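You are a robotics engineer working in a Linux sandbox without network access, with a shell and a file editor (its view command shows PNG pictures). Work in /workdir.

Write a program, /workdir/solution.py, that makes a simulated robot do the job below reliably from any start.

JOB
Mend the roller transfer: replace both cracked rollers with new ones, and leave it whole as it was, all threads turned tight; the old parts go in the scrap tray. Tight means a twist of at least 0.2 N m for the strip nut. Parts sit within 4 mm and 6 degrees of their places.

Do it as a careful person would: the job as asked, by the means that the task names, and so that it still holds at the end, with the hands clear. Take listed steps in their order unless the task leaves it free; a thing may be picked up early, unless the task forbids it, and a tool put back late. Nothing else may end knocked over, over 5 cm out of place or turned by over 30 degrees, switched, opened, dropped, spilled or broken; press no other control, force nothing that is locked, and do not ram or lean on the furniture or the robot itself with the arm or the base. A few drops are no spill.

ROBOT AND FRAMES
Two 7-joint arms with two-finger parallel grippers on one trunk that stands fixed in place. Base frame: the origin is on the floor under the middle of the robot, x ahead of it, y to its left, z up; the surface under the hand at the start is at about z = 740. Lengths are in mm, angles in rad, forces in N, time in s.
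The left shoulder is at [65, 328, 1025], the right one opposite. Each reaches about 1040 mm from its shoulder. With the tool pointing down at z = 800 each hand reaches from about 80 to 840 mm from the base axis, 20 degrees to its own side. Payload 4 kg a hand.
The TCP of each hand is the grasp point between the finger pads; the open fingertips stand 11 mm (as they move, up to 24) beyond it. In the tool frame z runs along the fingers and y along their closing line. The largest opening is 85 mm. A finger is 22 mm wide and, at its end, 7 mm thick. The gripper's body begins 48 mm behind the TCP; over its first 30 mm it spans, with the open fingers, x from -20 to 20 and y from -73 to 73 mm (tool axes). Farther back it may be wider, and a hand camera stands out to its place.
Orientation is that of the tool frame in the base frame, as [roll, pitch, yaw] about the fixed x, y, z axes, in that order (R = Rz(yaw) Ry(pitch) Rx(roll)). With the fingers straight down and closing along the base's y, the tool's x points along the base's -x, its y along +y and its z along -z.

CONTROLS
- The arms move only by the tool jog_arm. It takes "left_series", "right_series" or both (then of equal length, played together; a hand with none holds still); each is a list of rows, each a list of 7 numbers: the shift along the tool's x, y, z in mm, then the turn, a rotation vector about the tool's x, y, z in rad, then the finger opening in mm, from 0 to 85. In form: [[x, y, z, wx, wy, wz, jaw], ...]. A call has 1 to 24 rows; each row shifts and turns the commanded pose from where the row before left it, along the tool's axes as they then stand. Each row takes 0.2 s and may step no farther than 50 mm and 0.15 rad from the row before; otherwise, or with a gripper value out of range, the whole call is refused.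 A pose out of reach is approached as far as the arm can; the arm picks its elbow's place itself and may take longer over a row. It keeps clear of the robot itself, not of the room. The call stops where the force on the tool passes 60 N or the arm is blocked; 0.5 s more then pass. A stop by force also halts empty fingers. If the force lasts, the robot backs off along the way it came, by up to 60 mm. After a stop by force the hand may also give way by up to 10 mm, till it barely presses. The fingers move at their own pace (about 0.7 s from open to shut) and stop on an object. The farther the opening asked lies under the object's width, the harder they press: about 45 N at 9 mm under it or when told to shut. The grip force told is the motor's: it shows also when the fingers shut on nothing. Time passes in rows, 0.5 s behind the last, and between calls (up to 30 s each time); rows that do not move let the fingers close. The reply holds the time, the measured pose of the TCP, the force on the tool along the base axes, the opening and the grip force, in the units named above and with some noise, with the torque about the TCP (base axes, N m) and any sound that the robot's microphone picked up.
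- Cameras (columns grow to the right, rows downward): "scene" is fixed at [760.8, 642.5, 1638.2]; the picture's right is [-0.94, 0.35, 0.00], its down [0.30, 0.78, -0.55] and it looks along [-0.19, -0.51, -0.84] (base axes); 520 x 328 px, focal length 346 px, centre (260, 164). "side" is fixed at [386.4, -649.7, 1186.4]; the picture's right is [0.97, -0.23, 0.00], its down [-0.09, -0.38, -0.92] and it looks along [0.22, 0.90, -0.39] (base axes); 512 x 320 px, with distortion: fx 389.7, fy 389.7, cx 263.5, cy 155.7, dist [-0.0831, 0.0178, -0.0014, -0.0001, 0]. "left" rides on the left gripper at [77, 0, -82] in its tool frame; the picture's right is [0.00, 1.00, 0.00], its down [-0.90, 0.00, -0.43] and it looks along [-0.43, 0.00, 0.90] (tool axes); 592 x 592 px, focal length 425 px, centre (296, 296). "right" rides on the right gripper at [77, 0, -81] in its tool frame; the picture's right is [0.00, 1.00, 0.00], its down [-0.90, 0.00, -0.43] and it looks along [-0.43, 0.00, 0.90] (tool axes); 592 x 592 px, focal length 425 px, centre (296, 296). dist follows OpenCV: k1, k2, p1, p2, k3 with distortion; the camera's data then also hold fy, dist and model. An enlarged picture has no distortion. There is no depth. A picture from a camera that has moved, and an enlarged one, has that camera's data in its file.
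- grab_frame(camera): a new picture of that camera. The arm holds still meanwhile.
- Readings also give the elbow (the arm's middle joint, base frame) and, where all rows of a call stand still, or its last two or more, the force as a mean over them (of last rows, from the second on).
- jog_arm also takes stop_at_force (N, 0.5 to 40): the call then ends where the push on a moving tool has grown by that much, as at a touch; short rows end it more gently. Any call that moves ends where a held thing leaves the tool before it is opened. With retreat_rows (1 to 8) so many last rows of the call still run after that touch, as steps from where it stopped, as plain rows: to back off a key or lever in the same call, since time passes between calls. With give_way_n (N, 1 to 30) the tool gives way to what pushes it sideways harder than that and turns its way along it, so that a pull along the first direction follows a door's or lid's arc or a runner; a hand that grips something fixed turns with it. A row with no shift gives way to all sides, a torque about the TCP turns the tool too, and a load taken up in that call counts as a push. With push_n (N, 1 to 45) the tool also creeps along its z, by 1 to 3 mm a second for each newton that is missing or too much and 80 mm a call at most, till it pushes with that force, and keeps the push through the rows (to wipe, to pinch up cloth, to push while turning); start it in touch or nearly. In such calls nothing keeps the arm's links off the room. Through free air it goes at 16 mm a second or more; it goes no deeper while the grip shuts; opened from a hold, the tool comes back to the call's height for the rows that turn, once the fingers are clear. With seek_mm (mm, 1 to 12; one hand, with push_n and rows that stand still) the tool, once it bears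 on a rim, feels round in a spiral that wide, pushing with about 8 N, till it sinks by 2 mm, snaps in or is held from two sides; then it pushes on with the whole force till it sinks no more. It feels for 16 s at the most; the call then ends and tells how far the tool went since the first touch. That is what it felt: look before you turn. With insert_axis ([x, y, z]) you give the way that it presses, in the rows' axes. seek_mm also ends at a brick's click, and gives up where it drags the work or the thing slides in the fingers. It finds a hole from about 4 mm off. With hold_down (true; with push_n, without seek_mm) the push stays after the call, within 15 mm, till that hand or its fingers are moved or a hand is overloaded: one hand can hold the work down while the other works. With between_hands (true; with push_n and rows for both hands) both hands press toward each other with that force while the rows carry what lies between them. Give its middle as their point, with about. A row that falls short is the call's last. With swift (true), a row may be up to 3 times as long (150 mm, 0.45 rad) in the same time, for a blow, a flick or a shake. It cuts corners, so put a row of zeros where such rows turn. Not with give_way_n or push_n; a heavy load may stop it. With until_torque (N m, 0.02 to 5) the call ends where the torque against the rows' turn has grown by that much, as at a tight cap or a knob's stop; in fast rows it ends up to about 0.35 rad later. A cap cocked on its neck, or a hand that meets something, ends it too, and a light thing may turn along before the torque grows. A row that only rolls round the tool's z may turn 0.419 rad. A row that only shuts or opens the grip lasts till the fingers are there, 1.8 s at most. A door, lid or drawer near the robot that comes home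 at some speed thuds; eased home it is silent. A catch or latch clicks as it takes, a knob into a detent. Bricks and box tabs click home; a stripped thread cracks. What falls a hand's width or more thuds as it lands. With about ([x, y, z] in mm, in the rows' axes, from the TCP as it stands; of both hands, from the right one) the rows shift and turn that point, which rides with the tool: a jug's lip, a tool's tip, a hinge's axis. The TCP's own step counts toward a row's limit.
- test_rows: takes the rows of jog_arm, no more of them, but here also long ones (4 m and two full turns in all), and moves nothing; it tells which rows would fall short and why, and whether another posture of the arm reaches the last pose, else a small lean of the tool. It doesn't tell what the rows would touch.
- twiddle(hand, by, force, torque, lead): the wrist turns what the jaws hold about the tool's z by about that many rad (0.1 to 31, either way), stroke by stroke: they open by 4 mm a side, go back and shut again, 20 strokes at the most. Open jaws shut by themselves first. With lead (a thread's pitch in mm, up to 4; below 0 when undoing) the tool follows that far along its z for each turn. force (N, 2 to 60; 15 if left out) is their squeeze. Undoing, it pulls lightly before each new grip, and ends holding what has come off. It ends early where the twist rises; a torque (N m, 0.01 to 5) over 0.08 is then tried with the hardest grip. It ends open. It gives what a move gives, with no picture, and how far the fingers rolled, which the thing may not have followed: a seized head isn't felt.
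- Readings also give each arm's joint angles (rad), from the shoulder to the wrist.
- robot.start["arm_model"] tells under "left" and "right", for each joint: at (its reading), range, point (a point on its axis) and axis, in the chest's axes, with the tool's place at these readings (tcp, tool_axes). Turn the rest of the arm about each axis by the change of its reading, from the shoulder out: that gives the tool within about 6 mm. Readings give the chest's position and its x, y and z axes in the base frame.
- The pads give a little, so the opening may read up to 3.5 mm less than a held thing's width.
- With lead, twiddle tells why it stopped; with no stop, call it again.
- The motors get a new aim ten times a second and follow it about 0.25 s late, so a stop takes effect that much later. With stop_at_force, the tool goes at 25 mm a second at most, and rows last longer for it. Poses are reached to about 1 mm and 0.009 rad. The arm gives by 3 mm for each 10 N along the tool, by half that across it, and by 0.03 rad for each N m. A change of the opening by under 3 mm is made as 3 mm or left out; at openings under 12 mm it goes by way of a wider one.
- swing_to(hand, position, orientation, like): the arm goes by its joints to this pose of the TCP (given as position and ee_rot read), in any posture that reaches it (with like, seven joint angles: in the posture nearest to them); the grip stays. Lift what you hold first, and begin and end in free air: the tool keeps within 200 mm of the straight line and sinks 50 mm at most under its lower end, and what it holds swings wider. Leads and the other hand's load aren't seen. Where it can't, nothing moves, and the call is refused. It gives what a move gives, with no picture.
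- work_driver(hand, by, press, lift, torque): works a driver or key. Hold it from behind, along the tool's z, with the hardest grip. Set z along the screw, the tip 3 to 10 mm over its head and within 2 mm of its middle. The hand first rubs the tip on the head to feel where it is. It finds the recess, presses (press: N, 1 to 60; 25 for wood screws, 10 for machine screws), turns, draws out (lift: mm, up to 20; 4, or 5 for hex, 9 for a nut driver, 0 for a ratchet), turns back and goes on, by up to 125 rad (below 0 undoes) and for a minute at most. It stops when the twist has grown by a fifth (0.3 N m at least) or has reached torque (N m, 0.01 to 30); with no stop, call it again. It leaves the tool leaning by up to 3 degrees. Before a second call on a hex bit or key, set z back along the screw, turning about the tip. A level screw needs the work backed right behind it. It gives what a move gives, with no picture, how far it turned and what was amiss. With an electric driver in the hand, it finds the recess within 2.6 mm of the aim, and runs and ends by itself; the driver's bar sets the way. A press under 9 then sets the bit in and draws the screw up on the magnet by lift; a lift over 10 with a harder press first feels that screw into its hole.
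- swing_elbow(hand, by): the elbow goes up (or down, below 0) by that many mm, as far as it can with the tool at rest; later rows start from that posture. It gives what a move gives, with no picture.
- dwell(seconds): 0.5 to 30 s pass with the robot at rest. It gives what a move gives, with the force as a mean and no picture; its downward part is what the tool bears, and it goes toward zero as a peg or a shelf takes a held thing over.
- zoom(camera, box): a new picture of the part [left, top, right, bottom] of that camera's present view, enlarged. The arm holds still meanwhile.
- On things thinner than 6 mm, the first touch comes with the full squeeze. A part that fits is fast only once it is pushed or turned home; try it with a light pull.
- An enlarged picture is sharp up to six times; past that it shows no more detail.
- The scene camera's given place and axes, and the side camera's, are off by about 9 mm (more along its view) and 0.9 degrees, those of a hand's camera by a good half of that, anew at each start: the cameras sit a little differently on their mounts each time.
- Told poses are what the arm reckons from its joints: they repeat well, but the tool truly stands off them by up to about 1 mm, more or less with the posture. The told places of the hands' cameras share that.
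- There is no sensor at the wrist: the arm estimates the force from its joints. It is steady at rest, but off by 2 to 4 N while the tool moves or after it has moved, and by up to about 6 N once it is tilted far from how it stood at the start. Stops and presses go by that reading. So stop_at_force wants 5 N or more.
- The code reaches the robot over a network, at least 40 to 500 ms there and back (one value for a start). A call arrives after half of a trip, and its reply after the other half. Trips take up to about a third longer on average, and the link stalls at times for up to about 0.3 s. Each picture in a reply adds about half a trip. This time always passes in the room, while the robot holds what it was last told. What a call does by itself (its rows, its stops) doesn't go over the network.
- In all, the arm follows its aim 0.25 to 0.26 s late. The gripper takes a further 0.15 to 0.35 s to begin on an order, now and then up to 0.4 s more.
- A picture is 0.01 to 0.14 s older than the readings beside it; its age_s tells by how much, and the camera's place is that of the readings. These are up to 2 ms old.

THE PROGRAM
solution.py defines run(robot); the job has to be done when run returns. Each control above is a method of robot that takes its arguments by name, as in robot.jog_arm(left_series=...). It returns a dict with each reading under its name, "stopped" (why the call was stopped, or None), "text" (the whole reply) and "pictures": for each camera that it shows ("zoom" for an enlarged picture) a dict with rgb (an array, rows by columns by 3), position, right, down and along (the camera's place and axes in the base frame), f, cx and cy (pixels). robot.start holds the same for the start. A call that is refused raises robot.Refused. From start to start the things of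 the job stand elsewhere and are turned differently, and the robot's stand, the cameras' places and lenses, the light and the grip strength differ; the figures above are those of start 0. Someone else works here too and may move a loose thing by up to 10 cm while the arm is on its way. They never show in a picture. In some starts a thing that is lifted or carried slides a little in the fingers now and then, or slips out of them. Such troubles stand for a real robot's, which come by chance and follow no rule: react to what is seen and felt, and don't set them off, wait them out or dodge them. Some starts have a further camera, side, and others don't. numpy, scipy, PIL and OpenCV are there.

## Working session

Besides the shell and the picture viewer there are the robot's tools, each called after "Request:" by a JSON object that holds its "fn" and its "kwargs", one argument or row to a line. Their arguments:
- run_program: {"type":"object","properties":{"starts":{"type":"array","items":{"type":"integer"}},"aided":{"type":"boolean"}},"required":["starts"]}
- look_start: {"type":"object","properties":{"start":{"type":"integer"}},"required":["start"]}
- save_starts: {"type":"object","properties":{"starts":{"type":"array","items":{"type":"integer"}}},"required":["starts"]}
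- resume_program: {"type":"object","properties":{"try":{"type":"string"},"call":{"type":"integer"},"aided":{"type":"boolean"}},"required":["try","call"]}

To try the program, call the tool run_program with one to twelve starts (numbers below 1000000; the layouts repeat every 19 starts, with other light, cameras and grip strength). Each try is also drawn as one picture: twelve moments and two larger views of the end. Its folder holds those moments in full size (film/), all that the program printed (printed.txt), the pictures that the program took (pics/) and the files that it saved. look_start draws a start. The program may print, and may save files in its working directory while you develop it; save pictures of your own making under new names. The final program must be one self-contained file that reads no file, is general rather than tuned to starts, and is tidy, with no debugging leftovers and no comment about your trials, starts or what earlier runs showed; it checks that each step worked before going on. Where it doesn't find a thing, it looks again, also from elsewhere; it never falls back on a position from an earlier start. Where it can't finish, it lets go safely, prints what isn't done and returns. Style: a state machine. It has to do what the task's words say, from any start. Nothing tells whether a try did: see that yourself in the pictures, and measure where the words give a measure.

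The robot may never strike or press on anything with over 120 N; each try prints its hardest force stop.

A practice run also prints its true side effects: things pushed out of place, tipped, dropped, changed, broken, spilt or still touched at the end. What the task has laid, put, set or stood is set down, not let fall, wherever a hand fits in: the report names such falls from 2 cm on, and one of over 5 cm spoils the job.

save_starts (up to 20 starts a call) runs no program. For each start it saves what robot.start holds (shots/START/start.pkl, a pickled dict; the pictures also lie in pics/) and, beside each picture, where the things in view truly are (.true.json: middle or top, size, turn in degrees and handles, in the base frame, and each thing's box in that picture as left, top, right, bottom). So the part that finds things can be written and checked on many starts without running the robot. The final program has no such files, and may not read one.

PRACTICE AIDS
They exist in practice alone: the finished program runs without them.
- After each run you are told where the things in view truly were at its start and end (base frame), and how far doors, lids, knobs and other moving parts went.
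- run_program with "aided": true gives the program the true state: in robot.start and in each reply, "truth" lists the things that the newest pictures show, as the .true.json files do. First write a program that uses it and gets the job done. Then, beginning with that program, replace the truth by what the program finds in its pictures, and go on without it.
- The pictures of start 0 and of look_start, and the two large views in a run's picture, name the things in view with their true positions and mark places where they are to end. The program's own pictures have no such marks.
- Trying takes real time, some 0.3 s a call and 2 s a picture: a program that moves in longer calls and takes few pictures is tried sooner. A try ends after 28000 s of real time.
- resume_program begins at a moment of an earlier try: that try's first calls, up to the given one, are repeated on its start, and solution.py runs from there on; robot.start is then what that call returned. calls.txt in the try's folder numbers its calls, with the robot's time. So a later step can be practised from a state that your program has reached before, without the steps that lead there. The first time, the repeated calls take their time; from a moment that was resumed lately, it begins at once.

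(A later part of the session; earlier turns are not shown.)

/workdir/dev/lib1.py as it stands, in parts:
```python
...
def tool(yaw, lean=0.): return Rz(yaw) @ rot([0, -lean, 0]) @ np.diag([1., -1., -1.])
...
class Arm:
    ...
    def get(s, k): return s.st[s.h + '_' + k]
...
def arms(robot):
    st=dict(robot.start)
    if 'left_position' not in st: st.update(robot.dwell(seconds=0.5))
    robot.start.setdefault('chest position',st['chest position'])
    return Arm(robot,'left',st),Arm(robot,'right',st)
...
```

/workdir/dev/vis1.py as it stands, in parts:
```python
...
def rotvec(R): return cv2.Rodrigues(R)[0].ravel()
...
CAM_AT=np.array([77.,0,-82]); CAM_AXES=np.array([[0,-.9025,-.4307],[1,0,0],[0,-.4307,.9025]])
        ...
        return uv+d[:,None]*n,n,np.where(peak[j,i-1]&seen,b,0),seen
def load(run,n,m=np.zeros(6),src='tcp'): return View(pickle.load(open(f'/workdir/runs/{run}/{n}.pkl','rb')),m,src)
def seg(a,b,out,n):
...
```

View /workdir/v/t.png

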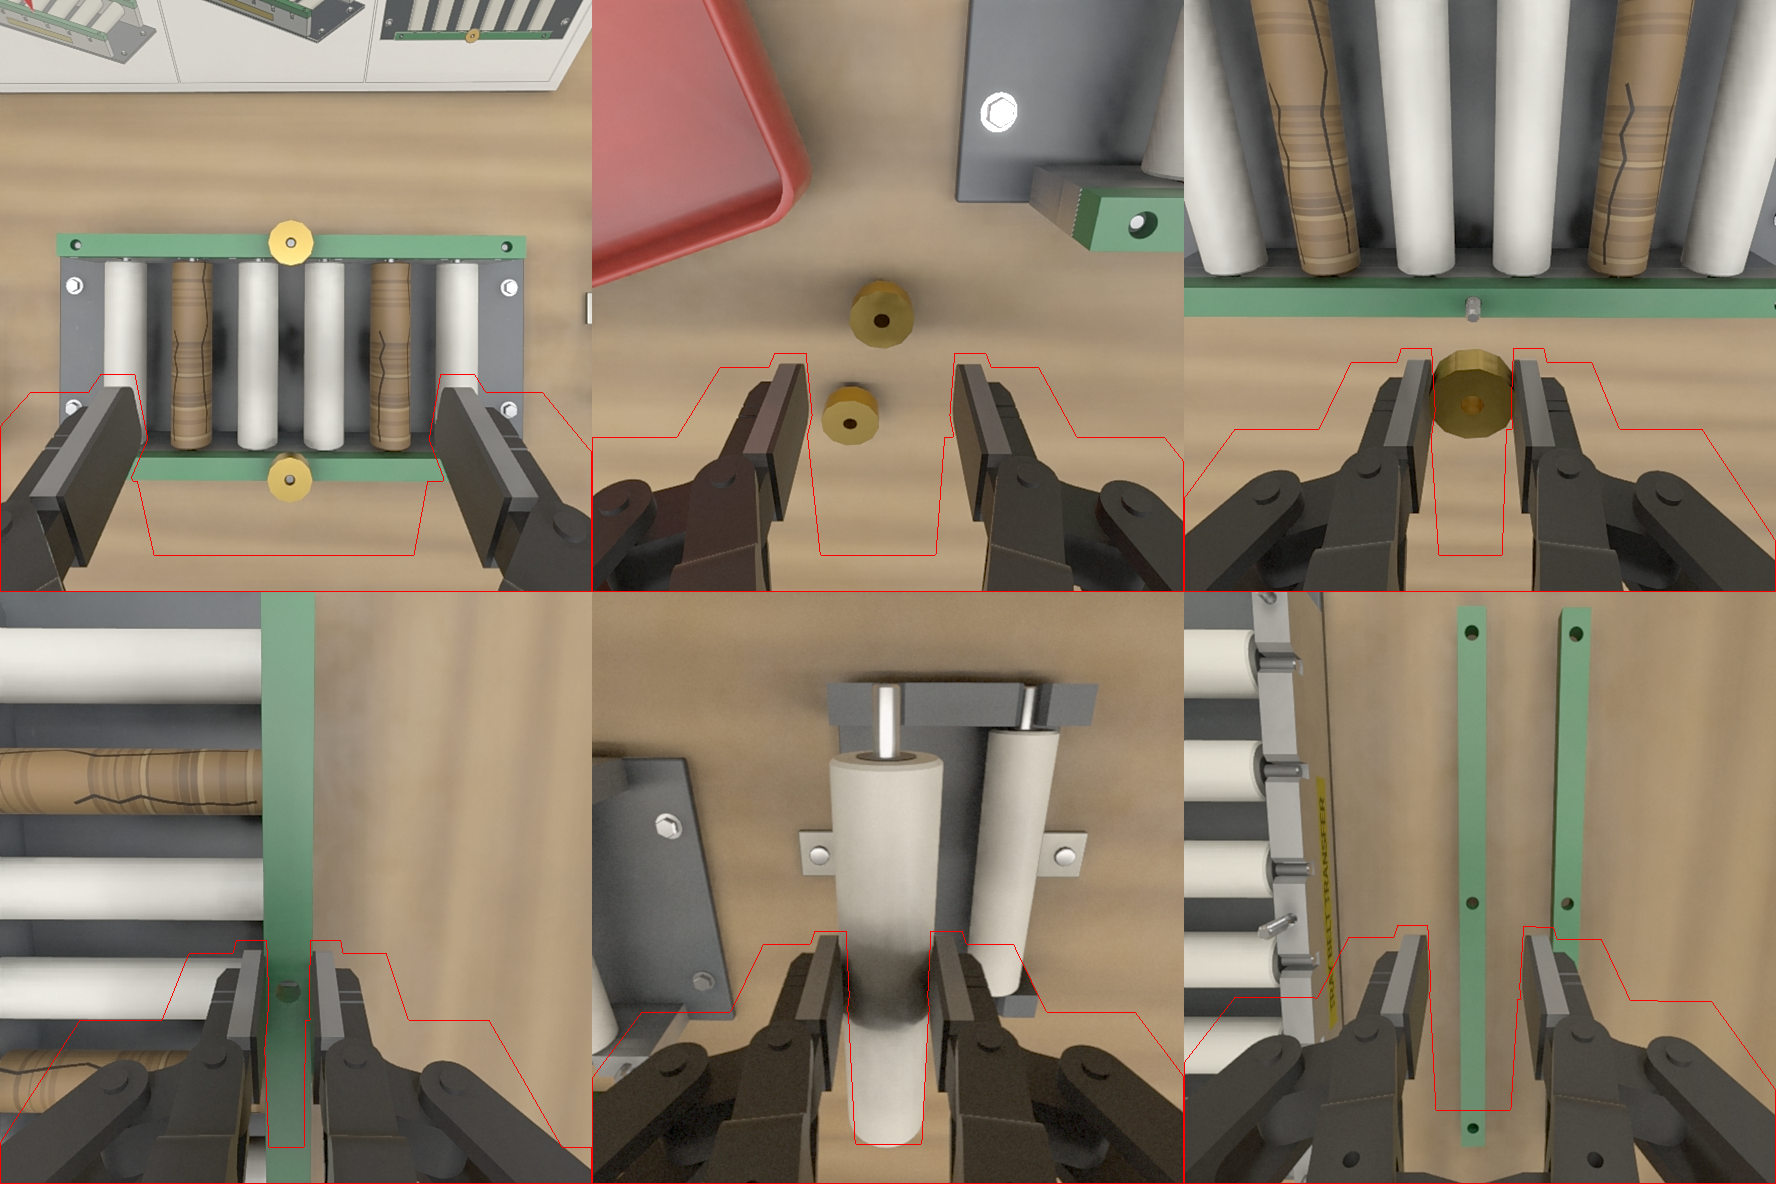

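```bash
cd /workdir; cat > /tmp/a.py <<'E'
import sys,glob; sys.path.insert(0,'dev')
from vis1 import *
for run in('009_start9',):
    for n in ['cal%d'%i for i in range(9)]+'held0 heldz0 held1 heldz1 park0 park1 sa0 saz0 sg0 sh0 sp0 sa1 saz1 sg1 sh1 sp1 bare1 barez1_stud barez1_slot barez1_pin'.split():
        p=pickle.load(open(f'runs/{run}/{n}.pkl','rb')); R=p['tool'][1]; A=np.stack([p['right'],p['down'],p['along']],1)
        print(n.ljust(12),p['tool'][0],np.array(p['position'])-p['tool'][0]-R@CAM_AT,1000*rotvec(A@(R@CAM_AXES).T), p.get('age_s'))
print(p.keys(), p['right'], p['position'])
E
python3 /tmp/a.py; grep -v TRUTH runs/010_start4/printed.txt | head -70
```

```text
cal0         [570.2 150.  999.9] [-1.18  0.05  0.08] [ 0.6  -0.78  0.9 ] 0.05
cal1         [570.4 149.5 949. ] [-0.7   0.6  -0.26] [-0.26 -1.27  0.92] 0.055
cal2         [600.2 150.  929.2] [-1.16  0.52 -0.45] [-0.31 -1.5   2.16] 0.032
cal3         [549.5 150.1 929.3] [-0.45  0.02 -0.5 ] [ 0.97 -0.25 -1.75] 0.047
cal4         [550.7 150.6 929.6] [-1.81 -0.88 -1.35] [ 1.86 -0.63  0.19] 0.049
cal5         [570.1 150.2 928.9] [-0.94  0.38 -0.11] [-0.37  0.09  2.64] 0.033
cal6         [569.9 149.9 929.8] [-0.81  0.42 -0.13] [ 0.71 -0.94  2.25] 0.051
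cal7         [570.2 229.9 880. ] [-0.97  1.   -0.33] [-1.24 -0.15  4.34] 0.046
cal8         [540.3  69.9 879.9] [-1.09  0.32  0.19] [-1.67 -1.36  0.46] 0.056
held0        [501.  149.9 876.7] [-0.86 -0.08  1.05] [-0.17 -0.44 -1.43] 0.052
heldz0       [501.  149.9 876.7] [-0.76  0.02  1.05] [-0.18 -0.44 -0.54] 0.03
held1        [638.9 150.9 876.3] [-1.06  0.1  -0.05] [ 0.3  -2.32  2.79] 0.036
heldz1       [638.9 150.9 876.3] [-1.06 -0.1  -0.45] [ 0.89 -1.92  2.87] 0.027
park0        [399.6 349.4 829.4] [-0.7   0.21 -0.5 ] [1.1  1.57 1.57] 0.04
park1        [448.6 349.6 818.4] [-0.9   0.42 -0.7 ] [ 0.71 -0.3   2.01] 0.046
sa0          [501.3 155.7 872.1] [-1.12 -0.07  0.16] [-1.55 -1.04  2.92] 0.04
saz0         [501.3 155.7 872.1] [-1.02  0.23  0.36] [-1.94 -1.25  4.41] 0.051
sg0          [501.3 155.5 812.3] [-1.22  0.53  0.06] [-1.27 -0.79  0.4 ] 0.053
sh0          [501.3 155.3 850.6] [-0.92  0.13  0.16] [-0.18 -1.06  0.68] 0.025
sp0          [370.3 155.3 816.9] [-0.84  0.03 -0.49] [ 0.13  0.13 -0.  ] 0.038
sa1          [639.1 156.4 870.6] [-1.03  0.63  0.91] [-0.75 -4.43  1.5 ] 0.051
saz1         [639.1 156.4 870.6] [-1.53  0.63  1.01] [-1.16 -5.44  1.63] 0.049
sg1          [639.2 156.3 811.7] [-0.92  0.13 -0.09] [ 0.33 -0.44  2.57] 0.031
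sh1          [638.5 156.5 850. ] [-0.72  0.33 -0.09] [-1.27 -1.13  2.27] 0.034
sp1          [419.2 155.4 816.2] [0.38 0.33 0.21] [-0.76 -1.1   0.54] 0.026
bare1        [569.5 150.4 860.3] [-0.71  0.3  -1.71] [-0.37 -0.07  1.24] 0.048
barez1_stud  [569.5 150.4 860.3] [-0.71  0.2  -1.61] [-0.44 -0.97  1.1 ] 0.039
barez1_slot  [569.5 150.4 860.3] [-0.81  0.2  -1.31] [-0.6  -1.55  1.1 ] 0.041
barez1_pin   [569.5 150.4 860.3] [-0.71  0.2  -1.21] [-0.74 -1.75  1.12] 0.052
dict_keys(['position', 'right', 'down', 'along', 'f', 'cx', 'cy', 'age_s', 'rgb', 'tool', 'width', 'truth', 'hand']) [ 0.01 -1.    0.  ] [646.2 151.2 940.7]
roller t 336.1 l [570.2 116.1 794.7] err [ 0.17  0.08 -0.25] [ 0.29 -0.   -0.29] F [-1.9, 1.1, 0.5] M [-0.19, -0.24, 0.03] w 37.6 0.0 
grip t 337.4 l [570.3 116.1 795.2] err [0.27 0.08 0.25] [ 0.29 -0.   -0.29] F [-1.8, 1.1, 1.9] M [-0.22, -0.1, 0.01] w 25.9 40.8 
lift t 339.0 l [570.2 116.2 810.6] err [0.18 0.19 0.65] [ 0.18  0.   -0.29] F [0.6, 1.5, -3.1] M [-0.25, 0.08, -0.04] w 25.9 40.8 
   RESYNC [ 4.97  0.21 14.71]
  >> ["stopped in row 3 (left hand): the force on the tool changed by as much as was asked; the commanded pose now lies on the row's line, as far along as the tool got"]
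down t 346.3 l [522.2 351.5 797.3] err [0. 0. 0.] [0. 0. 0.] F [1.4, 1.4, 4.4] M [-0.31, 0.24, 0.0] w 25.6 40.7 stopped in row 3 (left hand): the force on the tool changed by as much as was asked; the commanded pose now lies on the row's line, as far along as th
roller t 356.6 l [570.  -15.6 793.8] err [-0.03  0.44 -1.15] [0.18 0.11 0.1 ] F [0.5, 1.0, 1.5] M [-0.1, 0.05, 0.16] w 36.4 0.1 
grip t 358.4 l [570.1 -15.9 794.1] err [ 0.07  0.14 -0.85] [ 0.18 -0.01  0.1 ] F [-1.0, -1.2, 0.6] M [0.02, -0.29, 0.0] w 25.6 40.9 
lift t 360.0 l [570.2 -15.6 808.7] err [ 0.17  0.35 -1.25] [0.18 0.11 0.15] F [-0.1, 0.3, -3.5] M [0.0, -0.03, -0.12] w 25.6 40.5 
   RESYNC [ 4.24  0.19 14.79]
  >> ["stopped in row 3 (left hand): the force on the tool changed by as much as was asked; the commanded pose now lies on the row's line, as far along as the tool got"]
down t 367.2 l [568.7 367.7 797.4] err [0. 0. 0.] [0. 0. 0.] F [-1.9, -1.0, 2.2] M [0.06, -0.42, 0.11] w 25.6 41.1 stopped in row 3 (left hand): the force on the tool changed by as much as was asked; the commanded pose now lies on the row's line, as far along as th
swing t 383.7 r [ 570.2 -200.1  999.9] err [ 0.2 -0.1 -0.1] [ 0.2  -0.06 -0.07] F [-0.6, -1.8, 0.5] M [0.26, -0.36, 0.03] w 85.2 0.0 
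   want [ 0.3   0.42  0.03  1.5   0.05  1.04 -0.3 ] got [0.286, 0.417, 0.012, 1.497, 0.054, 1.033, -0.298]
new t 389.2 r [ 600.  -213.8  783.1] err [-0.04 -0.3   0.12] [ 0.09 -0.   -0.11] F [0.1, -0.8, 1.0] M [0.04, -0.34, -0.14] w 40.0 0.0 
grip t 391.0 r [ 600.  -213.8  783. ] err [-0.04 -0.3   0.02] [ 0.09 -0.   -0.11] F [0.1, -0.7, 1.3] M [0.05, -0.27, -0.13] w 25.6 40.6 
lift t 392.6 r [ 600.3 -213.3  798. ] err [0.26 0.2  0.02] [ 0.09 -0.11 -0.11] F [0.8, -1.4, -0.7] M [0.24, -0.04, -0.2] w 25.6 40.4 
lean 0.0
  >> ["stopped in row 13 (right hand): the force on the tool changed by as much as was asked; the commanded pose now lies on the row's line, as far along as the tool got"]
in t 402.4 r [570.1 116.  795.2] err [ 0.06  0.   -0.  ] [ 0.09 -0.11  0.  ] F [-1.5, -1.7, 1.6] M [0.23, -0.35, -0.04] w 25.6 40.9 stopped in row 13 (right hand): the force on the tool changed by as much as was asked; the commanded pose now lies on the row's line, as far along as 
new t 411.6 r [ 600.2 -266.1  782.8] err [ 0.16 -0.1  -0.2 ] [ 0.09 -0.   -0.11] F [0.2, -0.6, 1.0] M [0.05, -0.21, 0.07] w 40.4 0.0 
grip t 413.0 r [ 600.3 -266.1  783. ] err [ 0.26 -0.1  -0.  ] [ 0.09 -0.   -0.11] F [1.0, -0.7, 5.4] M [0.02, 0.28, 0.05] w 25.6 40.9 
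lift t 414.6 r [ 599.4 -266.2  798.2] err [-0.64 -0.2   0.2 ] [ 0.09 -0.   -0.11] F [1.3, -0.1, -0.8] M [0.18, -0.01, -0.14] w 25.6 40.7 
lean 0.0
  >> ["stopped in row 14 (right hand): the force on the tool changed by as much as was asked; the commanded pose now lies on the row's line, as far along as the tool got"]
in t 424.1 r [571.4 -15.4 795.1] err [ 0.36 -1.4  -0.  ] [ 0.03 -0.   -0.  ] F [-1.4, -3.2, 1.8] M [0.15, -0.24, 0.05] w 25.6 41.0 stopped in row 14 (right hand): the force on the tool changed by as much as was asked; the commanded pose now lies on the row's line, as far along as 
grip t 439.6 l [417.4  56.6 766.7] err [-2.58  1.14  0.56] [ 0.16 -0.08 -0.16] F [-0.5, 2.0, 4.2] M [-0.18, -0.02, 0.0] w 13.9 41.3 
  >> ["stopped in row 7 (left hand): the force on the tool changed by as much as was asked; the commanded pose now lies on the row's line, as far along as the tool got"]
in (z should be 812.1) t 446.6 l [637.7  54.7 838. ] err [-1.27 -1.23 -0.01] [ 0.16  0.1  -0.22] F [-2.1, -0.6, 1.3] M [0.23, -0.3, 0.12] w 13.9 41.0 stopped in row 7 (left hand): the force on the tool changed by as much as was asked; the commanded pose now lies on the row's line, as far along as th
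grip t 457.3 l [367.6  55.8 766.9] err [-1.38 -0.06  0.83] [ 0.05  0.21 -0.25] F [-1.1, 0.3, 1.1] M [0.07, -0.35, 0.13] w 13.9 40.7 
  >> ["stopped in row 7 (left hand): the force on the tool changed by as much as was asked; the commanded pose now lies on the row's line, as far along as the tool got"]
in (z should be 812.1) t 463.0 l [499.6  55.6 838.3] err [-1.37 -0.31 -0.  ] [ 0.16  0.21 -0.25] F [-0.2, 1.7, 1.7] M [0.0, -0.1, 0.1] w 13.9 40.8 stopped in row 7 (left hand): the force on the tool changed by as much as was asked; the commanded pose now lies on the row's line, as far along as th
grip t 474.8 l [449.5 250.3 768.9] err [-0.52  0.31  0.86] [ 0.21  0.21 -0.12] F [1.8, 1.4, 0.6] M [-0.15, 0.18, 0.11] w 24.0 40.5 
  >> ["stopped in row 5 (left hand): the force on the tool changed by as much as was asked; the commanded pose now lies on the row's line, as far along as the tool got"]
on stud t 482.9 l [638.   49.  840.4] err [-0.98 -1.04  0.  ] [ 0.1   0.09 -0.24] F [-0.4, -0.5, 1.2] M [0.14, -0.05, 0.04] w 24.0 41.3 stopped in row 5 (left hand): the force on the tool changed by as much as was asked; the commanded pose now lies on the row's line, as far along as th
press t 484.4 l [638.2  49.  840.4] err [-0.78 -1.04  1.5 ] [ 0.1   0.09 -0.24] F [-0.3, -0.4, 2.7] M [0.14, -0.05, 0.04] w 24.0 40.5 
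do 0 t 491.9 l [640.1  50.3 838.5] err [1.12 0.36 0.3 ] [ 0.07  0.14 -0.41] F [2.4, 3.0, 0.2] M [-0.11, -0.39, -0.06] w 24.0 40.8 
do 1 t 509.4 l [639.6  49.6 838.1] err [ 0.6  -0.34  0.6 ] [ 0.1  -0.01 -0.01] F [2.2, 2.1, 1.5] M [-0.22, -0.5, -0.03] w 25.9 40.8 
do 2 t 524.1 l [638.8  49.3 836.7] err [-0.18 -0.61 -0.1 ] [ 0.13 -0.02 -0.01] F [3.7, -0.5, -0.2] M [-0.04, -0.38, 0.03] w 24.0 40.7 
do 3 t 538.6 l [639.4  49.7 836.5] err [ 0.5  -0.17  0.4 ] [ 0.19 -0.32 -0.35] F [4.9, -0.2, 1.3] M [-0.03, -0.19, 0.01] w 25.6 40.8 
do 4 t 557.6 l [638.4  48.9 835.4] err [-0.51 -0.93  0.  ] [ 0.16 -0.18 -0.24] F [2.9, -0.9, 0.2] M [0.03, -0.05, 0.14] w 24.0 40.7 
do 5 t 571.9 l [639.9  49.9 834.3] err [ 1.02  0.1  -0.4 ] [ 0.17 -0.1  -0.18] F [2.6, 1.3, -0.1] M [-0.32, -0.35, 0.02] w 25.6 40.8 
do 6 t 586.8 l [639.9  49.8 833.9] err [ 1.1  0.  -0.1] [ 0.31 -0.21 -0.29] F [3.5, 1.0, 0.9] M [-0.1, -0.42, 0.08] w 24.0 40.8 
do 7 t 602.2 l [639.5  49.9 833.6] err [0.72 0.12 0.3 ] [ 0.14 -0.26 -0.18] F [2.8, 1.0, 0.5] M [-0.1, -0.35, 0.08] w 25.6 40.7 
  >> ['stopped in row 22 (left hand): the torque grew by the amount asked; the commanded pose is now the measured one']
do 8 t 617.5 l [639.8  48.  832.5] err [ 0.59 -1.72 -0.3 ] [ 0.18 -0.19 -0.  ] F [-0.2, 0.9, 0.4] M [-0.22, -0.02, -0.05] w 24.0 40.9 stopped in row 22 (left hand): the torque grew by the amount asked; the commanded pose is now the measured one
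  tight 0 t 619.0 l [639.8  48.  832.5] err [ 0.59 -1.72 -0.3 ] [ 0.17 -0.19  0.34] F [-0.2, 2.0, -0.4] M [-0.28, -0.15, 0.12] w 24.0 41.2 
  tight 1 t 619.9 l [639.7  48.  832.5] err [ 0.49 -1.72 -0.3 ] [ 0.16 -0.19  0.46] F [-1.0, 2.9, -0.2] M [-0.31, -0.21, 0.22] w 24.0 40.8 
  tight 2 t 620.9 l [639.7  48.  832.5] err [ 0.49 -1.72 -0.3 ] [ 0.14 -0.14  0.34] F [-2.2, 1.7, 1.2] M [-0.16, -0.4, 0.12] w 24.0 40.8 
  tight 3 t 622.4 l [639.6  48.  832.5] err [ 0.39 -1.72 -0.3 ] [ 0.13 -0.2   0.46] F [-0.8, 0.6, -0.9] M [-0.02, -0.12, 0.16] w 24.0 40.4 
  tight 4 t 623.3 l [639.5  48.  832.5] err [ 0.29 -1.72 -0.3 ] [ 0.12 -0.14  0.23] F [-1.1, 0.2, 0.6] M [0.03, -0.12, 0.22] w 24.0 41.1 
  tight 5 t 624.3 l [639.5  48.  832.5] err [ 0.29 -1.72 -0.3 ] [ 0.11 -0.2   0.23] F [-0.8, 2.5, -0.9] M [-0.33, -0.25, 0.18] w 24.0 40.8 
  tight 6 t 625.8 l [639.5  48.  832.4] err [ 0.29 -1.72 -0.4 ] [ 0.1  -0.2   0.23] F [-1.1, 1.6, -1.7] M [-0.32, -0.4, 0.13] w 24.0 40.6 
  tight 7 t 626.7 l [639.4  48.1 832.4] err [ 0.19 -1.62 -0.4 ] [ 0.08 -0.2   0.28] F [0.8, -0.3, -1.4] M [0.08, 0.08, 0.17] w 24.0 41.0 
  tight 8 t 627.7 l [639.3  48.1 832.4] err [ 0.09 -1.62 -0.4 ] [ 0.07 -0.19  0.23] F [0.5, 0.6, -2.8] M [-0.06, 0.04, 0.14] w 24.0 40.8 
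  tight 9 t 629.1 l [639.3  48.1 832.4] err [ 0.09 -1.62 -0.4 ] [ 0.08 -0.08  0.51] F [0.0, 1.6, 0.5] M [-0.34, 0.07, 0.17] w 24.0 40.6 
  tight 10 t 630.1 l [639.3  48.1 832.4] err [ 0.09 -1.62 -0.4 ] [ 0.07 -0.08  0.4 ] F [-0.6, 2.5, 1.9] M [-0.36, -0.02, 0.07] w 24.0 40.5 
  tight 11 t 631.1 l [639.1  48.4 832.3] err [-0.11 -1.32 -0.5 ] [ 0.06 -0.08  0.28] F [-0.7, -0.1, 0.5] M [0.13, -0.16, 0.1] w 24.0 40.8 
grip t 644.6 l [397.8 248.6 767.8] err [-0.18 -1.38 -0.16] [ 0.18 -0.19 -0.  ] F [-0.7, 1.6, 1.7] M [-0.16, -0.32, 0.13] w 24.0 40.6 
  >> ["stopped in row 8 (left hand): the force on the tool changed by as much as was asked; the commanded pose now lies on the row's line, as far along as the tool got"]
on stud t 652.9 l [501.5  48.9 831.8] err [ 0.46 -1.13 -0.  ] [ 0.4  -0.43 -0.06] F [0.3, 1.8, 0.7] M [-0.24, -0.17, 0.01] w 24.0 40.7 stopped in row 8 (left hand): the force on the tool changed by as much as was asked; the commanded pose now lies on the row's line, as far along as th
press t 654.4 l [501.5  48.9 831.8] err [ 0.46 -1.13  1.5 ] [ 0.4  -0.37  0.05] F [1.6, 3.3, 2.9] M [-0.23, -0.15, 0.0] w 24.0 40.7 
do 0 t 663.6 l [501.8  49.6 831.1] err [ 0.84 -0.46  1.5 ] [ 0.25 -0.54  0.28] F [0.7, 3.5, 1.0] M [-0.09, -0.18, 0.0] w 24.0 41.3 
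do 1 t 681.1 l [502.7  50.2 828.3] err [ 1.79  0.17 -0.6 ] [ 0.27 -0.41 -0.12] F [-0.1, 4.0, 0.2] M [-0.36, -0.45, 0.11] w 25.6 40.6 
do 2 t 695.6 l [502.4  49.9 827.7] err [ 1.46 -0.12 -0.5 ] [ 0.13 -0.38 -0.  ] F [2.2, 2.5, 0.7] M [0.04, -0.12, 0.08] w 24.0 41.2 
do 3 t 710.3 l [502.9  50.1 827.2] err [ 1.97  0.08 -0.3 ] [ 0.17 -0.49 -0.12] F [0.3, 3.6, -1.9] M [-0.32, -0.29, 0.1] w 25.6 40.8 
do 4 t 724.7 l [502.   49.9 826.5] err [ 1.05 -0.17 -0.3 ] [ 0.24 -0.34 -0.  ] F [-1.4, 3.2, 0.5] M [-0.16, -0.53, 0.08] w 24.0 40.8 
do 5 t 743.0 l [502.5  50.  825.6] err [ 1.55 -0.04 -0.5 ] [ 0.33 -0.55  0.17] F [-0.8, 3.5, -0.1] M [-0.27, -0.42, 0.06] w 25.6 40.9 
do 6 t 757.5 l [502.2  49.8 824.8] err [ 1.21 -0.23 -0.6 ] [ 0.26 -0.39  0.06] F [1.5, 2.5, 2.1] M [-0.05, -0.21, 0.12] w 24.0 40.5 
do 7 t 771.9 l [502.6  50.1 824.5] err [ 1.65  0.1  -0.2 ] [ 0.35 -0.61 -0.12] F [-0.3, 2.7, -0.4] M [-0.09, -0.4, 0.04] w 25.6 41.1 
```

```bash
mkdir -p /workdir/src; cd /workdir; cat > src/a_base.py <<'E'
"""Mends the roller transfer.

The nuts and the guide strips come off and are laid on the table, the cracked
rollers go into the scrap tray, new ones go from the rack into their slots, and
the strips and nuts go back on. Everything is found with the hand cameras, which
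are first calibrated on the transfer itself. Lengths are in mm, angles in rad.
"""
from collections import namedtuple

import cv2
import numpy as np
from scipy.spatial.transform import Rotation

UP = np.array([0., 0., 1.])
DOWN = np.diag([1., -1., -1.])      # axes of a tool that points down, camera ahead
TABLE_GUESS = 740.

# The transfer, in its own axes: origin on the table under its middle, x along the rollers.
STRIP_X = 69.
SLOTS_Y = (110., 66., 22., -22., -66., -110.)
ROLLER_Z, STRIP_Z, NUT_Z, STUD_TOP = 37., 52., 65.5, 71.
THREAD_LEAD, THREAD_TURNS = 1., 6.3

# The robot.
OPEN = 85.
FINGER_REACH, FINGER_HALF = 24., 11.
WRIST_LENGTH, ARM_REACH = 310., 712.
HOME_JOINTS = [-0.4, 0.1, 0., 1.9, 0., 1.1, 0.]


class Trouble(Exception):
    """A step has not worked, and its state has to be tried again."""


# ---------------------------------------------------------------- geometry

def rot(vector):
    return cv2.Rodrigues(np.array(vector, float))[0]


def rotvec(matrix):
    return Rotation.from_matrix(matrix).as_rotvec()


def unit(v):
    return v / (np.linalg.norm(v, axis=-1, keepdims=True) + 1e-12)


def wrap(angle, period=2 * np.pi):
    return (angle + period / 2) % period - period / 2


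def spacing(a, b):
    """The distance between two points, seen from above."""
    return float(np.hypot(a[0] - b[0], a[1] - b[1]))


class Pose:
    """A place p and axes R (as columns)."""

    def __init__(self, p, axes=np.eye(3)):
        self.p, self.R = np.array(p, float), np.array(axes, float)

    def __matmul__(self, other):
        return Pose(self.at(other.p), self.R @ other.R)

    def inverse(self):
        return Pose(-self.R.T @ self.p, self.R.T)

    def at(self, local):
        return np.asarray(local, float) @ self.R.T + self.p

    def local(self, points):
        return (np.asarray(points, float) - self.p) @ self.R

    def moved(self, shift):
        return Pose(self.p + shift, self.R)

    def raised(self, by):
        return self.moved(UP * by)

    def at_height(self, z):
        return self.raised(z - self.p[2])

    def nudged(self, twist):
        """Shifted and turned along its own axes."""
        return self @ Pose(twist[:3], rot(twist[3:]))

    def turned(self, angle, about=None):
        """Turned about a plumb line."""
        about = self.p if about is None else about
        turn = rot(UP * angle)
        return Pose(about + turn @ (self.p - about), turn @ self.R)

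    def twist_to(self, other):
        step = self.inverse() @ other
        return np.r_[step.p, rotvec(step.R)]

    @property
    def yaw(self):
        return float(np.arctan2(self.R[1, 0], self.R[0, 0]))


def level(p, yaw=0.):
    return Pose(p, rot(UP * yaw))


def tool_axes(yaw, lean):
    """Fingers down and the camera toward yaw; a lean swings the wrist the other way."""
    return rot(UP * yaw) @ rot([0, -lean, 0]) @ DOWN


def tool_yaw(axes):
    return float(np.arctan2(axes[0, 1], -axes[1, 1]))


CAMERA_MOUNT = Pose([77., 0., -81.8], rot([0, -0.4452, 0]) @ rot(UP * np.pi / 2))
E
cat > src/b_view.py <<'E'


# ---------------------------------------------------------------- pictures

def told_camera(picture):
    u, _, vt = np.linalg.svd(np.stack([picture[k] for k in ('right', 'down', 'along')], 1))
    return Pose(picture['position'], u @ vt)


def tints(rgb):
    """How red and how yellow colours are, whatever their brightness."""
    r, g, b = np.moveaxis(np.log(rgb + 6), -1, 0)
    return r - g, g - b


def is_colour(name, rgb):
    red, yellow = tints(rgb)
    if name == 'green':
        return (red < -0.2) & (yellow > 0.05)
    if name == 'red':
        return (red > 0.55) & (yellow < 0.3)
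    if name == 'brass':
        return (red > -0.08) & (yellow - red > 0.22) & (yellow > 0.33)
    if name == 'brown':
        return (red > 0.26) & (red < 0.55) & (yellow > 0.27) & (yellow - red < 0.22)
    if name == 'wood':
        return (red > 0.08) & (red < 0.4) & (yellow > 0.08) & (yellow - red < 0.18)
    return (abs(red) < 0.1) & (abs(yellow) < 0.12) & (rgb[..., 2] > 95)


# Mixes of red, green and blue that are brighter on a thing of that colour than beside it.
CONTRAST = {'green': (-0.7, 1., -0.3), 'red': (1., -1.3, 0.), 'white': (0., 0., 1.)}


class View:
    """A picture from a hand's camera, and where the hand was."""

    def __init__(self, picture, tool, mount, width, gain):
        self.f, self.centre = picture['f'], np.array([picture['cx'], picture['cy']], float)
        self.detail = np.sqrt(self.f / 425)
        self.rgb = cv2.GaussianBlur(picture['rgb'].astype(np.float32), (0, 0), 0.6 * self.detail)
        self.rgb *= gain
        self.tool, self.camera, self.width = tool, tool @ mount, width

    def project(self, points):
        local = self.camera.local(points)
        return self.centre + self.f * local[..., :2] / np.maximum(local[..., 2:], 1e-3)

    def ray(self, pixel):
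        """The way from the camera to what a pixel shows, for each mm of depth."""
        return self.camera.R @ np.r_[(np.array(pixel) - self.centre) / self.f, 1]

    def sample(self, pixels):
        at = (pixels - 0.5).astype(np.float32).reshape(len(pixels), -1, 2)
        rgb = cv2.remap(self.rgb, at, None, cv2.INTER_LINEAR, borderMode=cv2.BORDER_REPLICATE)
        return rgb.reshape(*pixels.shape[:-1], 3)

    def sees(self, points):
        """Which points lie in the picture and not behind the gripper."""
        pixels = self.project(points)
        seen = ((pixels > 3) & (pixels < np.array(self.rgb.shape[1::-1]) - 3)).all(-1)
        half = self.width / 2
        tip = np.interp(self.width, [26, 40, 60, 85], [24, 22.6, 18.9, 11])
        boxes = [([-12, half, tip - 40], [12, half + 9, tip + 1]),
                 ([-15, half + 3, -50], [15, half + 20, tip - 13]),
                 ([-20, half + 3, -60], [20, half + 35, tip - 44]),
                 ([-38, 0, -200], [20, 75, -49])]
        for mirror in ([1, 1, 1], [1, -1, 1]):
            eye = self.tool.local(self.camera.p) * mirror
            way = self.tool.local(points) * mirror - eye + 1e-9
            for low, high in boxes:
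                a, b = (low - eye) / way, (high - eye) / way
                seen &= np.minimum(a, b).max(-1).clip(0) >= np.maximum(a, b).min(-1).clip(None, 1)
        return seen

    def colours(self, points):
        return self.sample(self.project(points))

    def find_edges(self, contrast, points, along, outward, span):
        """For each point of a model, the nearest clear edge across it: pixel, normal, strength."""
        pixels = self.project(points)
        tangent = unit(self.project(points + 0.2 * along) - pixels)
        normal = np.stack([tangent[:, 1], -tangent[:, 0]], 1)
        normal *= np.sign(((self.project(points + 0.2 * outward) - pixels) * normal).sum(1))[:, None]
        step = 0.5 * self.detail
        count = int(np.ceil(span / 0.5)) + 3
        across = np.arange(-count, count + 1) * step
        profile = sum(self.sample(pixels[:, None] + across[:, None] * normal[:, None]
                                  + aside * self.detail * tangent[:, None])
                      for aside in (-1.2, 0., 1.2)) / 3
        fall = profile[:, :-4] - profile[:, 4:]
        if contrast in CONTRAST:
            fall = fall @ CONTRAST[contrast]
        else:
            shade = (profile[:, :-4] + profile[:, 4:]).mean(-1) / 2
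            fall = np.linalg.norm(fall, axis=-1) * 6 / np.sqrt(shade + 20)
        peaks = (fall[:, 1:-1] >= fall[:, :-2]) & (fall[:, 1:-1] > fall[:, 2:])
        heights = np.where(peaks, fall[:, 1:-1], 0)
        best = np.argmax(heights / (1 + (across[3:-3] / (span * self.detail)) ** 2), 1)
        rows = np.arange(len(points))
        a, b, c = (fall[rows, best + i] for i in range(3))
        offset = across[best + 3] + step * np.clip(0.5 * (a - c) / np.minimum(a - 2 * b + c, -1e-6), -1, 1)
        return pixels + offset[:, None] * normal, normal, heights[rows, best]


class Plan:
    """What a view shows of a level plane round an origin, as a map seen from above."""

    CELL = 2.

    def __init__(self, view, origin, radius):
        self.origin = origin
        self.points = origin.at(self.grid(radius))
        self.rgb, self.seen = view.colours(self.points), view.sees(self.points)

    @classmethod
    def grid(cls, radius):
        count = int(np.ceil(radius / cls.CELL))
        line = np.arange(-count, count + 1) * cls.CELL
        return np.stack(np.broadcast_arrays(line[:, None], line[None], 0.), -1)

    def mask(self, colour):
        return is_colour(colour, self.rgb) & self.seen

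    def share(self, mask, boxes, yaw):
        """For each cell, the share of the mask under boxes (x, y, half length, half width) laid there."""
        radius = max(np.hypot(abs(x) + a, abs(y) + b) for x, y, a, b in boxes)
        local = self.grid(radius) @ rot(UP * (yaw - self.origin.yaw))
        kernel = np.max([((np.array([a, b]) - abs(local[..., :2] - [x, y])) / self.CELL + 0.5).clip(0, 1).prod(-1)
                         for x, y, a, b in boxes], 0).astype(np.float32)
        return cv2.filter2D(mask.astype(np.float32), -1, kernel / kernel.sum(), borderType=cv2.BORDER_CONSTANT)

    def matches(self, colour, inside, outside, least=0.4):
        """Poses where the colour fills one set of boxes and leaves the other free, best first."""
        mask = self.mask(colour)
        if not mask.any():
            return []
        yaws = self.origin.yaw + np.radians(np.arange(-90, 90, 3))
        scores = np.array([self.share(mask, inside, yaw) - 0.6 * self.share(mask, outside, yaw) for yaw in yaws])
        best, turn = scores.max(0), scores.argmax(0)
        found = []
        while best.max() > least and len(found) < 8:
            cell = np.unravel_index(best.argmax(), best.shape)
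            found.append(level(self.points[cell], yaws[turn[cell]]))
            _, _, length, width = inside[0]
            best[(abs(found[-1].local(self.points)[..., :2]) < [1.5 * length, 1.6 * width + 3]).all(-1)] = 0
        return found
E
cat > src/c_fit.py <<'E'


# ---------------------------------------------------------------- models and their fit
# A model gives, for an eye in the thing's own axes, the edges that show from there:
# an array of (point, direction along the edge, direction out of the thing).

def straight(start, end, outward, count):
    start, end = np.array(start, float), np.array(end, float)
    points = start + (np.arange(count)[:, None] + 0.5) / count * (end - start)
    return np.stack(np.broadcast_arrays(points, unit(end - start), np.array(outward, float)), 1)


def circle(centre, radius, count):
    """A ring about z; a radius below zero makes it a hole's."""
    angles = np.arange(count) * 2 * np.pi / count
    outward = np.stack([np.cos(angles), np.sin(angles), np.zeros(count)], 1)
    return np.stack([centre + radius * outward, np.cross(UP, outward), outward], 1)


def rectangle(length, width, z, corner, counts):
    return np.concatenate(
        [straight([corner - length, s * width, z], [length - corner, s * width, z], [0, s, 0], counts[0]) for s in (1, -1)]
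        + [straight([s * length, corner - width, z], [s * length, width - corner, z], [s, 0, 0], counts[1]) for s in (1, -1)])


def placed(pose, edges):
    edges = edges @ pose.R.T
    edges[:, 0] += pose.p
    return edges


def cylinder(eye, radius, low, high, counts, far_rims):
    """The outline of a cylinder about z and the rims of its side; with far_rims, of its ends too."""
    bearing = np.arctan2(eye[1], eye[0])
    edges = []
    if np.hypot(*eye[:2]) > 1.2 * radius:
        spread = np.arccos(radius / np.hypot(*eye[:2]))
        for angle in (bearing - spread, bearing + spread):
            outward = np.array([np.cos(angle), np.sin(angle), 0])
            edges.append(straight(radius * outward + UP * low, radius * outward + UP * high, outward, counts[0]))
    for z, sign in ((low, -1), (high, 1)):
        rim = circle(UP * z, radius, counts[1])
        near = unit(eye - rim[:, 0])[:, :2] * rim[:, 2, :2]
        near = near.sum(1) > 0.1
        rim[near, 2] = UP * sign
        edges.append(rim if far_rims and sign * (eye[2] - z) > 0 else rim[near])
    return np.concatenate(edges)


def strip_model(eye):
    return np.concatenate([rectangle(145, 7, 6, 2, (48, 6)), circle([0, 0, 6], -3.3, 20)]
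                          + [circle([x, 0, 6], -3.3, 12) for x in (-133, 133)])


def tipped_strip_model(eye):
    return rectangle(145, 6, 7, 2, (48, 8))


def transfer_model(eye):
    strip = strip_model(eye)
    strip = strip[abs(strip[:, 0, 0]) > 22]
    return np.concatenate([placed(level([x, 0, STRIP_Z], np.pi / 2), strip) for x in (-STRIP_X, STRIP_X)])


def roller_model(eye):
    lying = Pose([0, 0, 0], rot([0, np.pi / 2, 0]))
    return placed(lying, cylinder(lying.local(eye), 13, -ROLLER_HALF, ROLLER_HALF, (24, 36), False))


def nut_model(eye):
    edges = [cylinder(eye, 12.8, -2.5, 7.5, (2, 36), True)]
    if abs(eye[2]) > 0.3 * np.linalg.norm(eye):
        edges.append(circle(UP * 7.5 * np.sign(eye[2]), -3.2, 20))
    if eye[2] < 0.3 * np.linalg.norm(eye):
        edges.append(cylinder(eye, 7, -7.5, -2.5, (2, 24), True))
    return np.concatenate(edges)


def tray_model(eye):
    return rectangle(100, 70, 40, 18, (24, 16))


Fit = namedtuple('Fit', 'pose support')


def twist_rows(pose, points, slopes):
    return np.hstack([slopes @ pose.R, np.cross(points - pose.p, slopes) @ pose.R])


def compare(view, pose, model, contrast, span):
    """How far a model's edges lie from the picture's, how that changes as they move, and their weights."""
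    edges = placed(pose, model(pose.local(view.camera.p)))
    edges = edges[view.sees(edges[:, 0])]
    if not len(edges):
        return np.zeros((0, 3)), np.zeros((0, 3)), np.zeros(0), np.zeros(0)
    points = edges[:, 0]
    found, normal, strength = view.find_edges(contrast, points, edges[:, 1], edges[:, 2], span)

    def misses(shift):
        return ((view.project(points + shift) - found) * normal).sum(1) / view.detail

    slopes = np.stack([misses(0.05 * axis) - misses(-0.05 * axis) for axis in np.eye(3)], 1) / 0.1
    return points, slopes, misses(0.), np.clip(strength / 4 - 1, 0, 1)


def robust_step(rows, misses, weights, strayed, sigma, span):
    """The change that best removes the misses, heeding outliers little and staying near the guess."""
    sigma = np.array(sigma, float)
    step = np.zeros(len(sigma))
    for scale in span / np.array([1, 2, 3, 4, 4]):
        weighted = rows.T * (4 * weights / (1 + ((misses + rows @ step) / scale) ** 2) ** 2)
        step = -np.linalg.solve(weighted @ rows + np.diag(sigma ** -2), weighted @ misses + strayed / sigma ** 2)
    return step


def fit(views, guess, model, contrast, sigma, spans=(16, 10, 6, 3, 2, 2)):
    """Moves a model onto its edges; the support is the share of them that were found."""
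    pose, support = guess, 0.
    for span in spans:
        points, slopes, misses, weights = map(np.concatenate, zip(
            *[compare(view, pose, model, contrast, span) for view in views]))
        if len(points) < 20:
            return Fit(guess, 0.)
        rows = twist_rows(pose, points, slopes)
        step = robust_step(rows, misses, weights, guess.twist_to(pose), sigma, span)
        pose = pose.nudged(step)
        support = float(np.mean(weights * (abs(misses + rows @ step) < 1.2)))
    return Fit(pose, support)


def fit_mount(views, transfer, mount):
    """Finds a camera's place on its hand together with the transfer's, from views of the transfer."""
    sigma = [10, 10, 10, 1e-4, 1e-4, 0.03, 4, 4, 8, 0.01, 0.01, 0.01]
    guess, support = transfer, 0.
    for span in (16, 12, 8, 4, 3, 2, 2):
        blocks = []
        for view in views:
            view.camera = view.tool @ mount
            points, slopes, misses, weights = compare(view, transfer, transfer_model, 'green', span)
            rows = np.hstack([twist_rows(transfer, points, slopes), -twist_rows(view.camera, points, slopes)])
            blocks.append((rows, misses, weights))
        rows, misses, weights = map(np.concatenate, zip(*blocks))
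        strayed = np.r_[guess.twist_to(transfer), CAMERA_MOUNT.twist_to(mount)]
        step = robust_step(rows, misses, weights, strayed, sigma, span)
        transfer, mount = transfer.nudged(step[:6]), mount.nudged(step[6:])
        support = float(np.mean(weights * (abs(misses + rows @ step) < 1.2)))
    return Fit(level(transfer.p, transfer.yaw), support), mount
E
cat > dev/off.py <<'E'
# offline helpers
import pickle, glob, sys, time
ROLLER_HALF=59.
for f in ('a_base','b_view','c_fit'): exec(open(f'/workdir/src/{f}.py').read())
np.set_printoptions(precision=2, suppress=True, linewidth=200)
def old(run,n,mount=CAMERA_MOUNT,gain=np.ones(3,np.float32)):
    p=pickle.load(open(f'/workdir/runs/{run}/{n}.pkl','rb'))
    st=pickle.load(open(f'/workdir/shots/{run.split("start")[1]}/start.pkl','rb')); h=p['hand']
    t=Pose(st[h+'_position'],Rotation.from_euler('xyz',st[h+'_ee_rot']).as_matrix())
    off=np.array(st['pictures'][h]['position'])-t.at(CAMERA_MOUNT.p)
    v=View(p,told_camera(p).moved(-off)@CAMERA_MOUNT.inverse(),mount,p['width'],gain); v.raw=p; return v
def draw(v,items,scale=1.0,crop=None):
    im=(255*(v.rgb.clip(0,255)/255)**.7).astype(np.uint8)[...,::-1]; im=cv2.resize(im,None,fx=scale,fy=scale,interpolation=cv2.INTER_CUBIC)
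    for pose,model in items:
        e=placed(pose,model(pose.local(v.camera.p)))[:,0]
        for u,s in zip(v.project(e),v.sees(e)):
            if abs(u).max()<5000: cv2.circle(im,tuple(int(round(c)) for c in (u*scale-.5)*16),20,(0,0,255) if s else (255,0,0),-1,cv2.LINE_AA,4)
    return im
def sheet(ims,cols,name='/workdir/v/t.png'):
    ims=list(ims)
    while len(ims)%cols: ims.append(np.zeros_like(ims[0]))
    cv2.imwrite(name,np.vstack([np.hstack(ims[i:i+cols]) for i in range(0,len(ims),cols)]))
def label(im,t):
    im=im.copy(); cv2.putText(im,t,(4,16),0,0.5,(0,255,255),1); return im
def tw(p): return np.r_[p.p,np.degrees(rotvec(p.R))]
E
cat > /tmp/a.py <<'E'
exec(open('/workdir/dev/off.py').read())
print(CAMERA_MOUNT.R)
M={}
for run,O in (('009_start4',[570,50]),('009_start9',[570,150]),('009_start2',[570,50])):
    V=[old(run,'cal%d'%k) for k in range(9)]
    t=time.time(); pl=Plan(V[0],level([500,100,798]),300)
    m=pl.matches('green',[(x,0,6,145) for x in(-69,69)],[(x,0,8,145) for x in (-90,-48,48,90)]); print([tw(x) for x in m],time.time()-t)
    g=m[0].raised(-58)
    f=fit(V[:1],g,transfer_model,'green',[10,10,10,1e-4,1e-4,.05]); print(tw(f.pose),f.support)
    t=time.time(); f,mount=fit_mount(V,f.pose,CAMERA_MOUNT); print(run,tw(f.pose),f.support,CAMERA_MOUNT.twist_to(mount)*[1,1,1,57,57,57],time.time()-t)
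    for sub in ([1,2,5,6],[0,3,4,5,6]):
        f2,m2=fit_mount([V[i] for i in sub],f.pose,CAMERA_MOUNT); print('   ',tw(f2.pose),f2.support,CAMERA_MOUNT.twist_to(m2)*[1,1,1,57,57,57])
    V=[old(run,'cal%d'%k,mount) for k in range(9)]
    for v in V: f3=fit([v],f.pose,transfer_model,'green',[10,10,10,1e-4,1e-4,.05]); print('      ',tw(f3.pose)-tw(f.pose),round(f3.support,2))
    for y in SLOTS_Y:
        P=f.pose.at([[x,y,50] for x in range(-45,46,5)]); c=np.median(V[0].colours(P),0); print(y,c,np.array(tints(c)))
        if y==110: gain=(200/c).astype(np.float32)
    M[run[-1]]=(mount,gain,f.pose)
pickle.dump({k:(m.p,m.R,g,f.p,f.R) for k,(m,g,f) in M.items()},open('/workdir/dev/m2.pkl','wb'))
E
python3 /tmp/a.py
```

```text
[[ 0.   -0.9  -0.43]
 [ 1.    0.    0.  ]
 [ 0.   -0.43  0.9 ]]
[array([574.,  48., 798.,   0.,   0.,   0.]), array([440.,  48., 798.,   0.,   0.,   0.]), array([710.,  52., 798.,   0.,   0.,   0.])] 1.4085509777069092
[572.04  51.82 731.04   0.    -0.    -0.32] 0.9333333333333333
009_start4 [570.75  49.46 739.97   0.     0.     0.04] 0.9907866761162296 [ 0.58 -0.33 -8.18 -0.63  0.3  -0.37] 0.11640119552612305
    [570.98  49.4  739.82   0.     0.     0.11] 0.9859594383775351 [ 0.58 -0.63 -8.02 -0.65  0.31 -0.39]
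    [570.82  49.48 741.09   0.     0.     0.21] 0.9902912621359223 [ 0.42 -0.2  -9.63 -0.64  0.34 -0.51]
       [ 0.08 -0.03  0.15 -0.   -0.    0.02] 1.0
       [-0.07 -0.14  0.05  0.   -0.    0.05] 1.0
       [ 0.07 -0.04  0.02  0.   -0.    0.03] 0.96
       [-0.09  0.06 -0.11 -0.    0.   -0.02] 1.0
       [-0.12  0.26 -0.12 -0.   -0.    0.03] 1.0
       [ 0.25  0.03 -0.05  0.   -0.    0.1 ] 1.0
       [ 0.06  0.18 -0.37 -0.   -0.   -0.05] 0.98
       [ 0.16  0.18  0.08  0.   -0.    0.05] 0.98
       [-0.13 -0.21  0.44  0.   -0.    0.03] 1.0
110.0 [195.83 189.08 169.82] [0.03 0.1 ]
66.0 [107.66  82.2   54.82] [0.25 0.37]
22.0 [201.85 194.89 174.82] [0.03 0.11]
-22.0 [200.88 194.78 174.61] [0.03 0.11]
-66.0 [107.55  81.95  56.98] [0.26 0.33]
-110.0 [199.92 193.52 174.17] [0.03 0.1 ]
[array([566., 152., 798.,   0.,   0.,   0.]), array([702., 152., 798.,   0.,   0.,   0.]), array([434., 150., 798.,   0.,   0.,   0.])] 1.5930280685424805
[565.42 152.51 737.18   0.    -0.     0.07] 1.0
009_start9 [569.5  150.76 740.87   0.     0.     0.2 ] 0.9986206896551724 [ 1.92 -2.87 -5.12  0.04 -0.   -0.16] 0.17376041412353516
    [569.65 150.72 740.58   0.     0.     0.3 ] 1.0 [ 1.62 -2.96 -4.82  0.04  0.04 -0.28]
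    [569.48 150.83 741.57   0.     0.     0.32] 0.9954337899543378 [ 1.79 -3.04 -6.01 -0.01  0.02 -0.3 ]
       [ 0.13 -0.07  0.51  0.   -0.    0.05] 1.0
       [ 0.11  0.17  0.   -0.   -0.   -0.02] 1.0
       [ 0.19 -0.22  0.11  0.   -0.    0.03] 1.0
       [-0.07  0.04 -0.04  0.    0.   -0.01] 1.0
       [-0.23  0.13 -0.04  0.    0.    0.01] 1.0
       [ 0.13  0.16  0.03  0.    0.   -0.03] 1.0
       [ 0.1  -0.33  0.08 -0.   -0.   -0.  ] 1.0
       [ 0.   -0.06  0.05  0.   -0.   -0.01] 1.0
       [-0.09  0.1   0.3  -0.   -0.    0.03] 1.0
110.0 [202.27 200.52 190.4 ] [0.01 0.05]
66.0 [107.71  84.47  62.77] [0.23 0.27]
22.0 [202.09 200.05 190.05] [0.01 0.05]
-22.0 [201.86 199.46 190.39] [0.01 0.05]
-66.0 [108.68  85.51  62.77] [0.23 0.29]
-110.0 [202.04 199.78 189.78] [0.01 0.05]
[array([568.,  44., 798.,   0.,   0.,   0.]), array([704.,  44., 798.,   0.,   0.,   0.]), array([436.,  44., 798.,   0.,   0.,   0.])] 1.247802495956421
[565.46  47.97 731.87  -0.    -0.     0.19] 1.0
009_start2 [569.84  50.16 740.49   0.     0.    -0.23] 0.9744475138121547 [-0.33 -2.16 -9.58 -0.   -0.32  0.37] 0.11811065673828125
    [569.82  50.2  740.22   0.     0.    -0.16] 1.0 [-0.64 -2.32 -9.42 -0.04 -0.28  0.29]
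    [569.88  50.2  740.87   0.     0.    -0.27] 1.0 [-0.31 -2.32 -9.92 -0.03 -0.33  0.41]
       [-0.    0.03  0.13  0.   -0.    0.01] 1.0
       [-0.04  0.09 -0.01  0.   -0.   -0.02] 1.0
       [ 0.05 -0.06 -0.15  0.   -0.   -0.01] 1.0
       [-0.04 -0.36  0.1   0.   -0.   -0.04] 1.0
       [ 0.03  0.35  0.19  0.   -0.    0.06] 1.0
       [-0.04  0.03 -0.07  0.   -0.   -0.  ] 1.0
       [-0.01  0.16 -0.25  0.   -0.   -0.03] 1.0
       [-0.48  0.66 -0.69  0.   -0.   -0.06] 1.0
       [ 0.11 -0.41  0.03  0.   -0.   -0.06] 1.0
110.0 [227.05 229.   221.6 ] [-0.01  0.03]
66.0 [126.31 101.2   76.73] [0.21 0.26]
22.0 [228.03 229.76 223.35] [-0.01  0.03]
-22.0 [226.45 227.7  220.4 ] [-0.01  0.03]
-66.0 [126.03 101.16  77.42] [0.21 0.25]
-110.0 [227.46 229.33 222.54] [-0.01  0.03]
```

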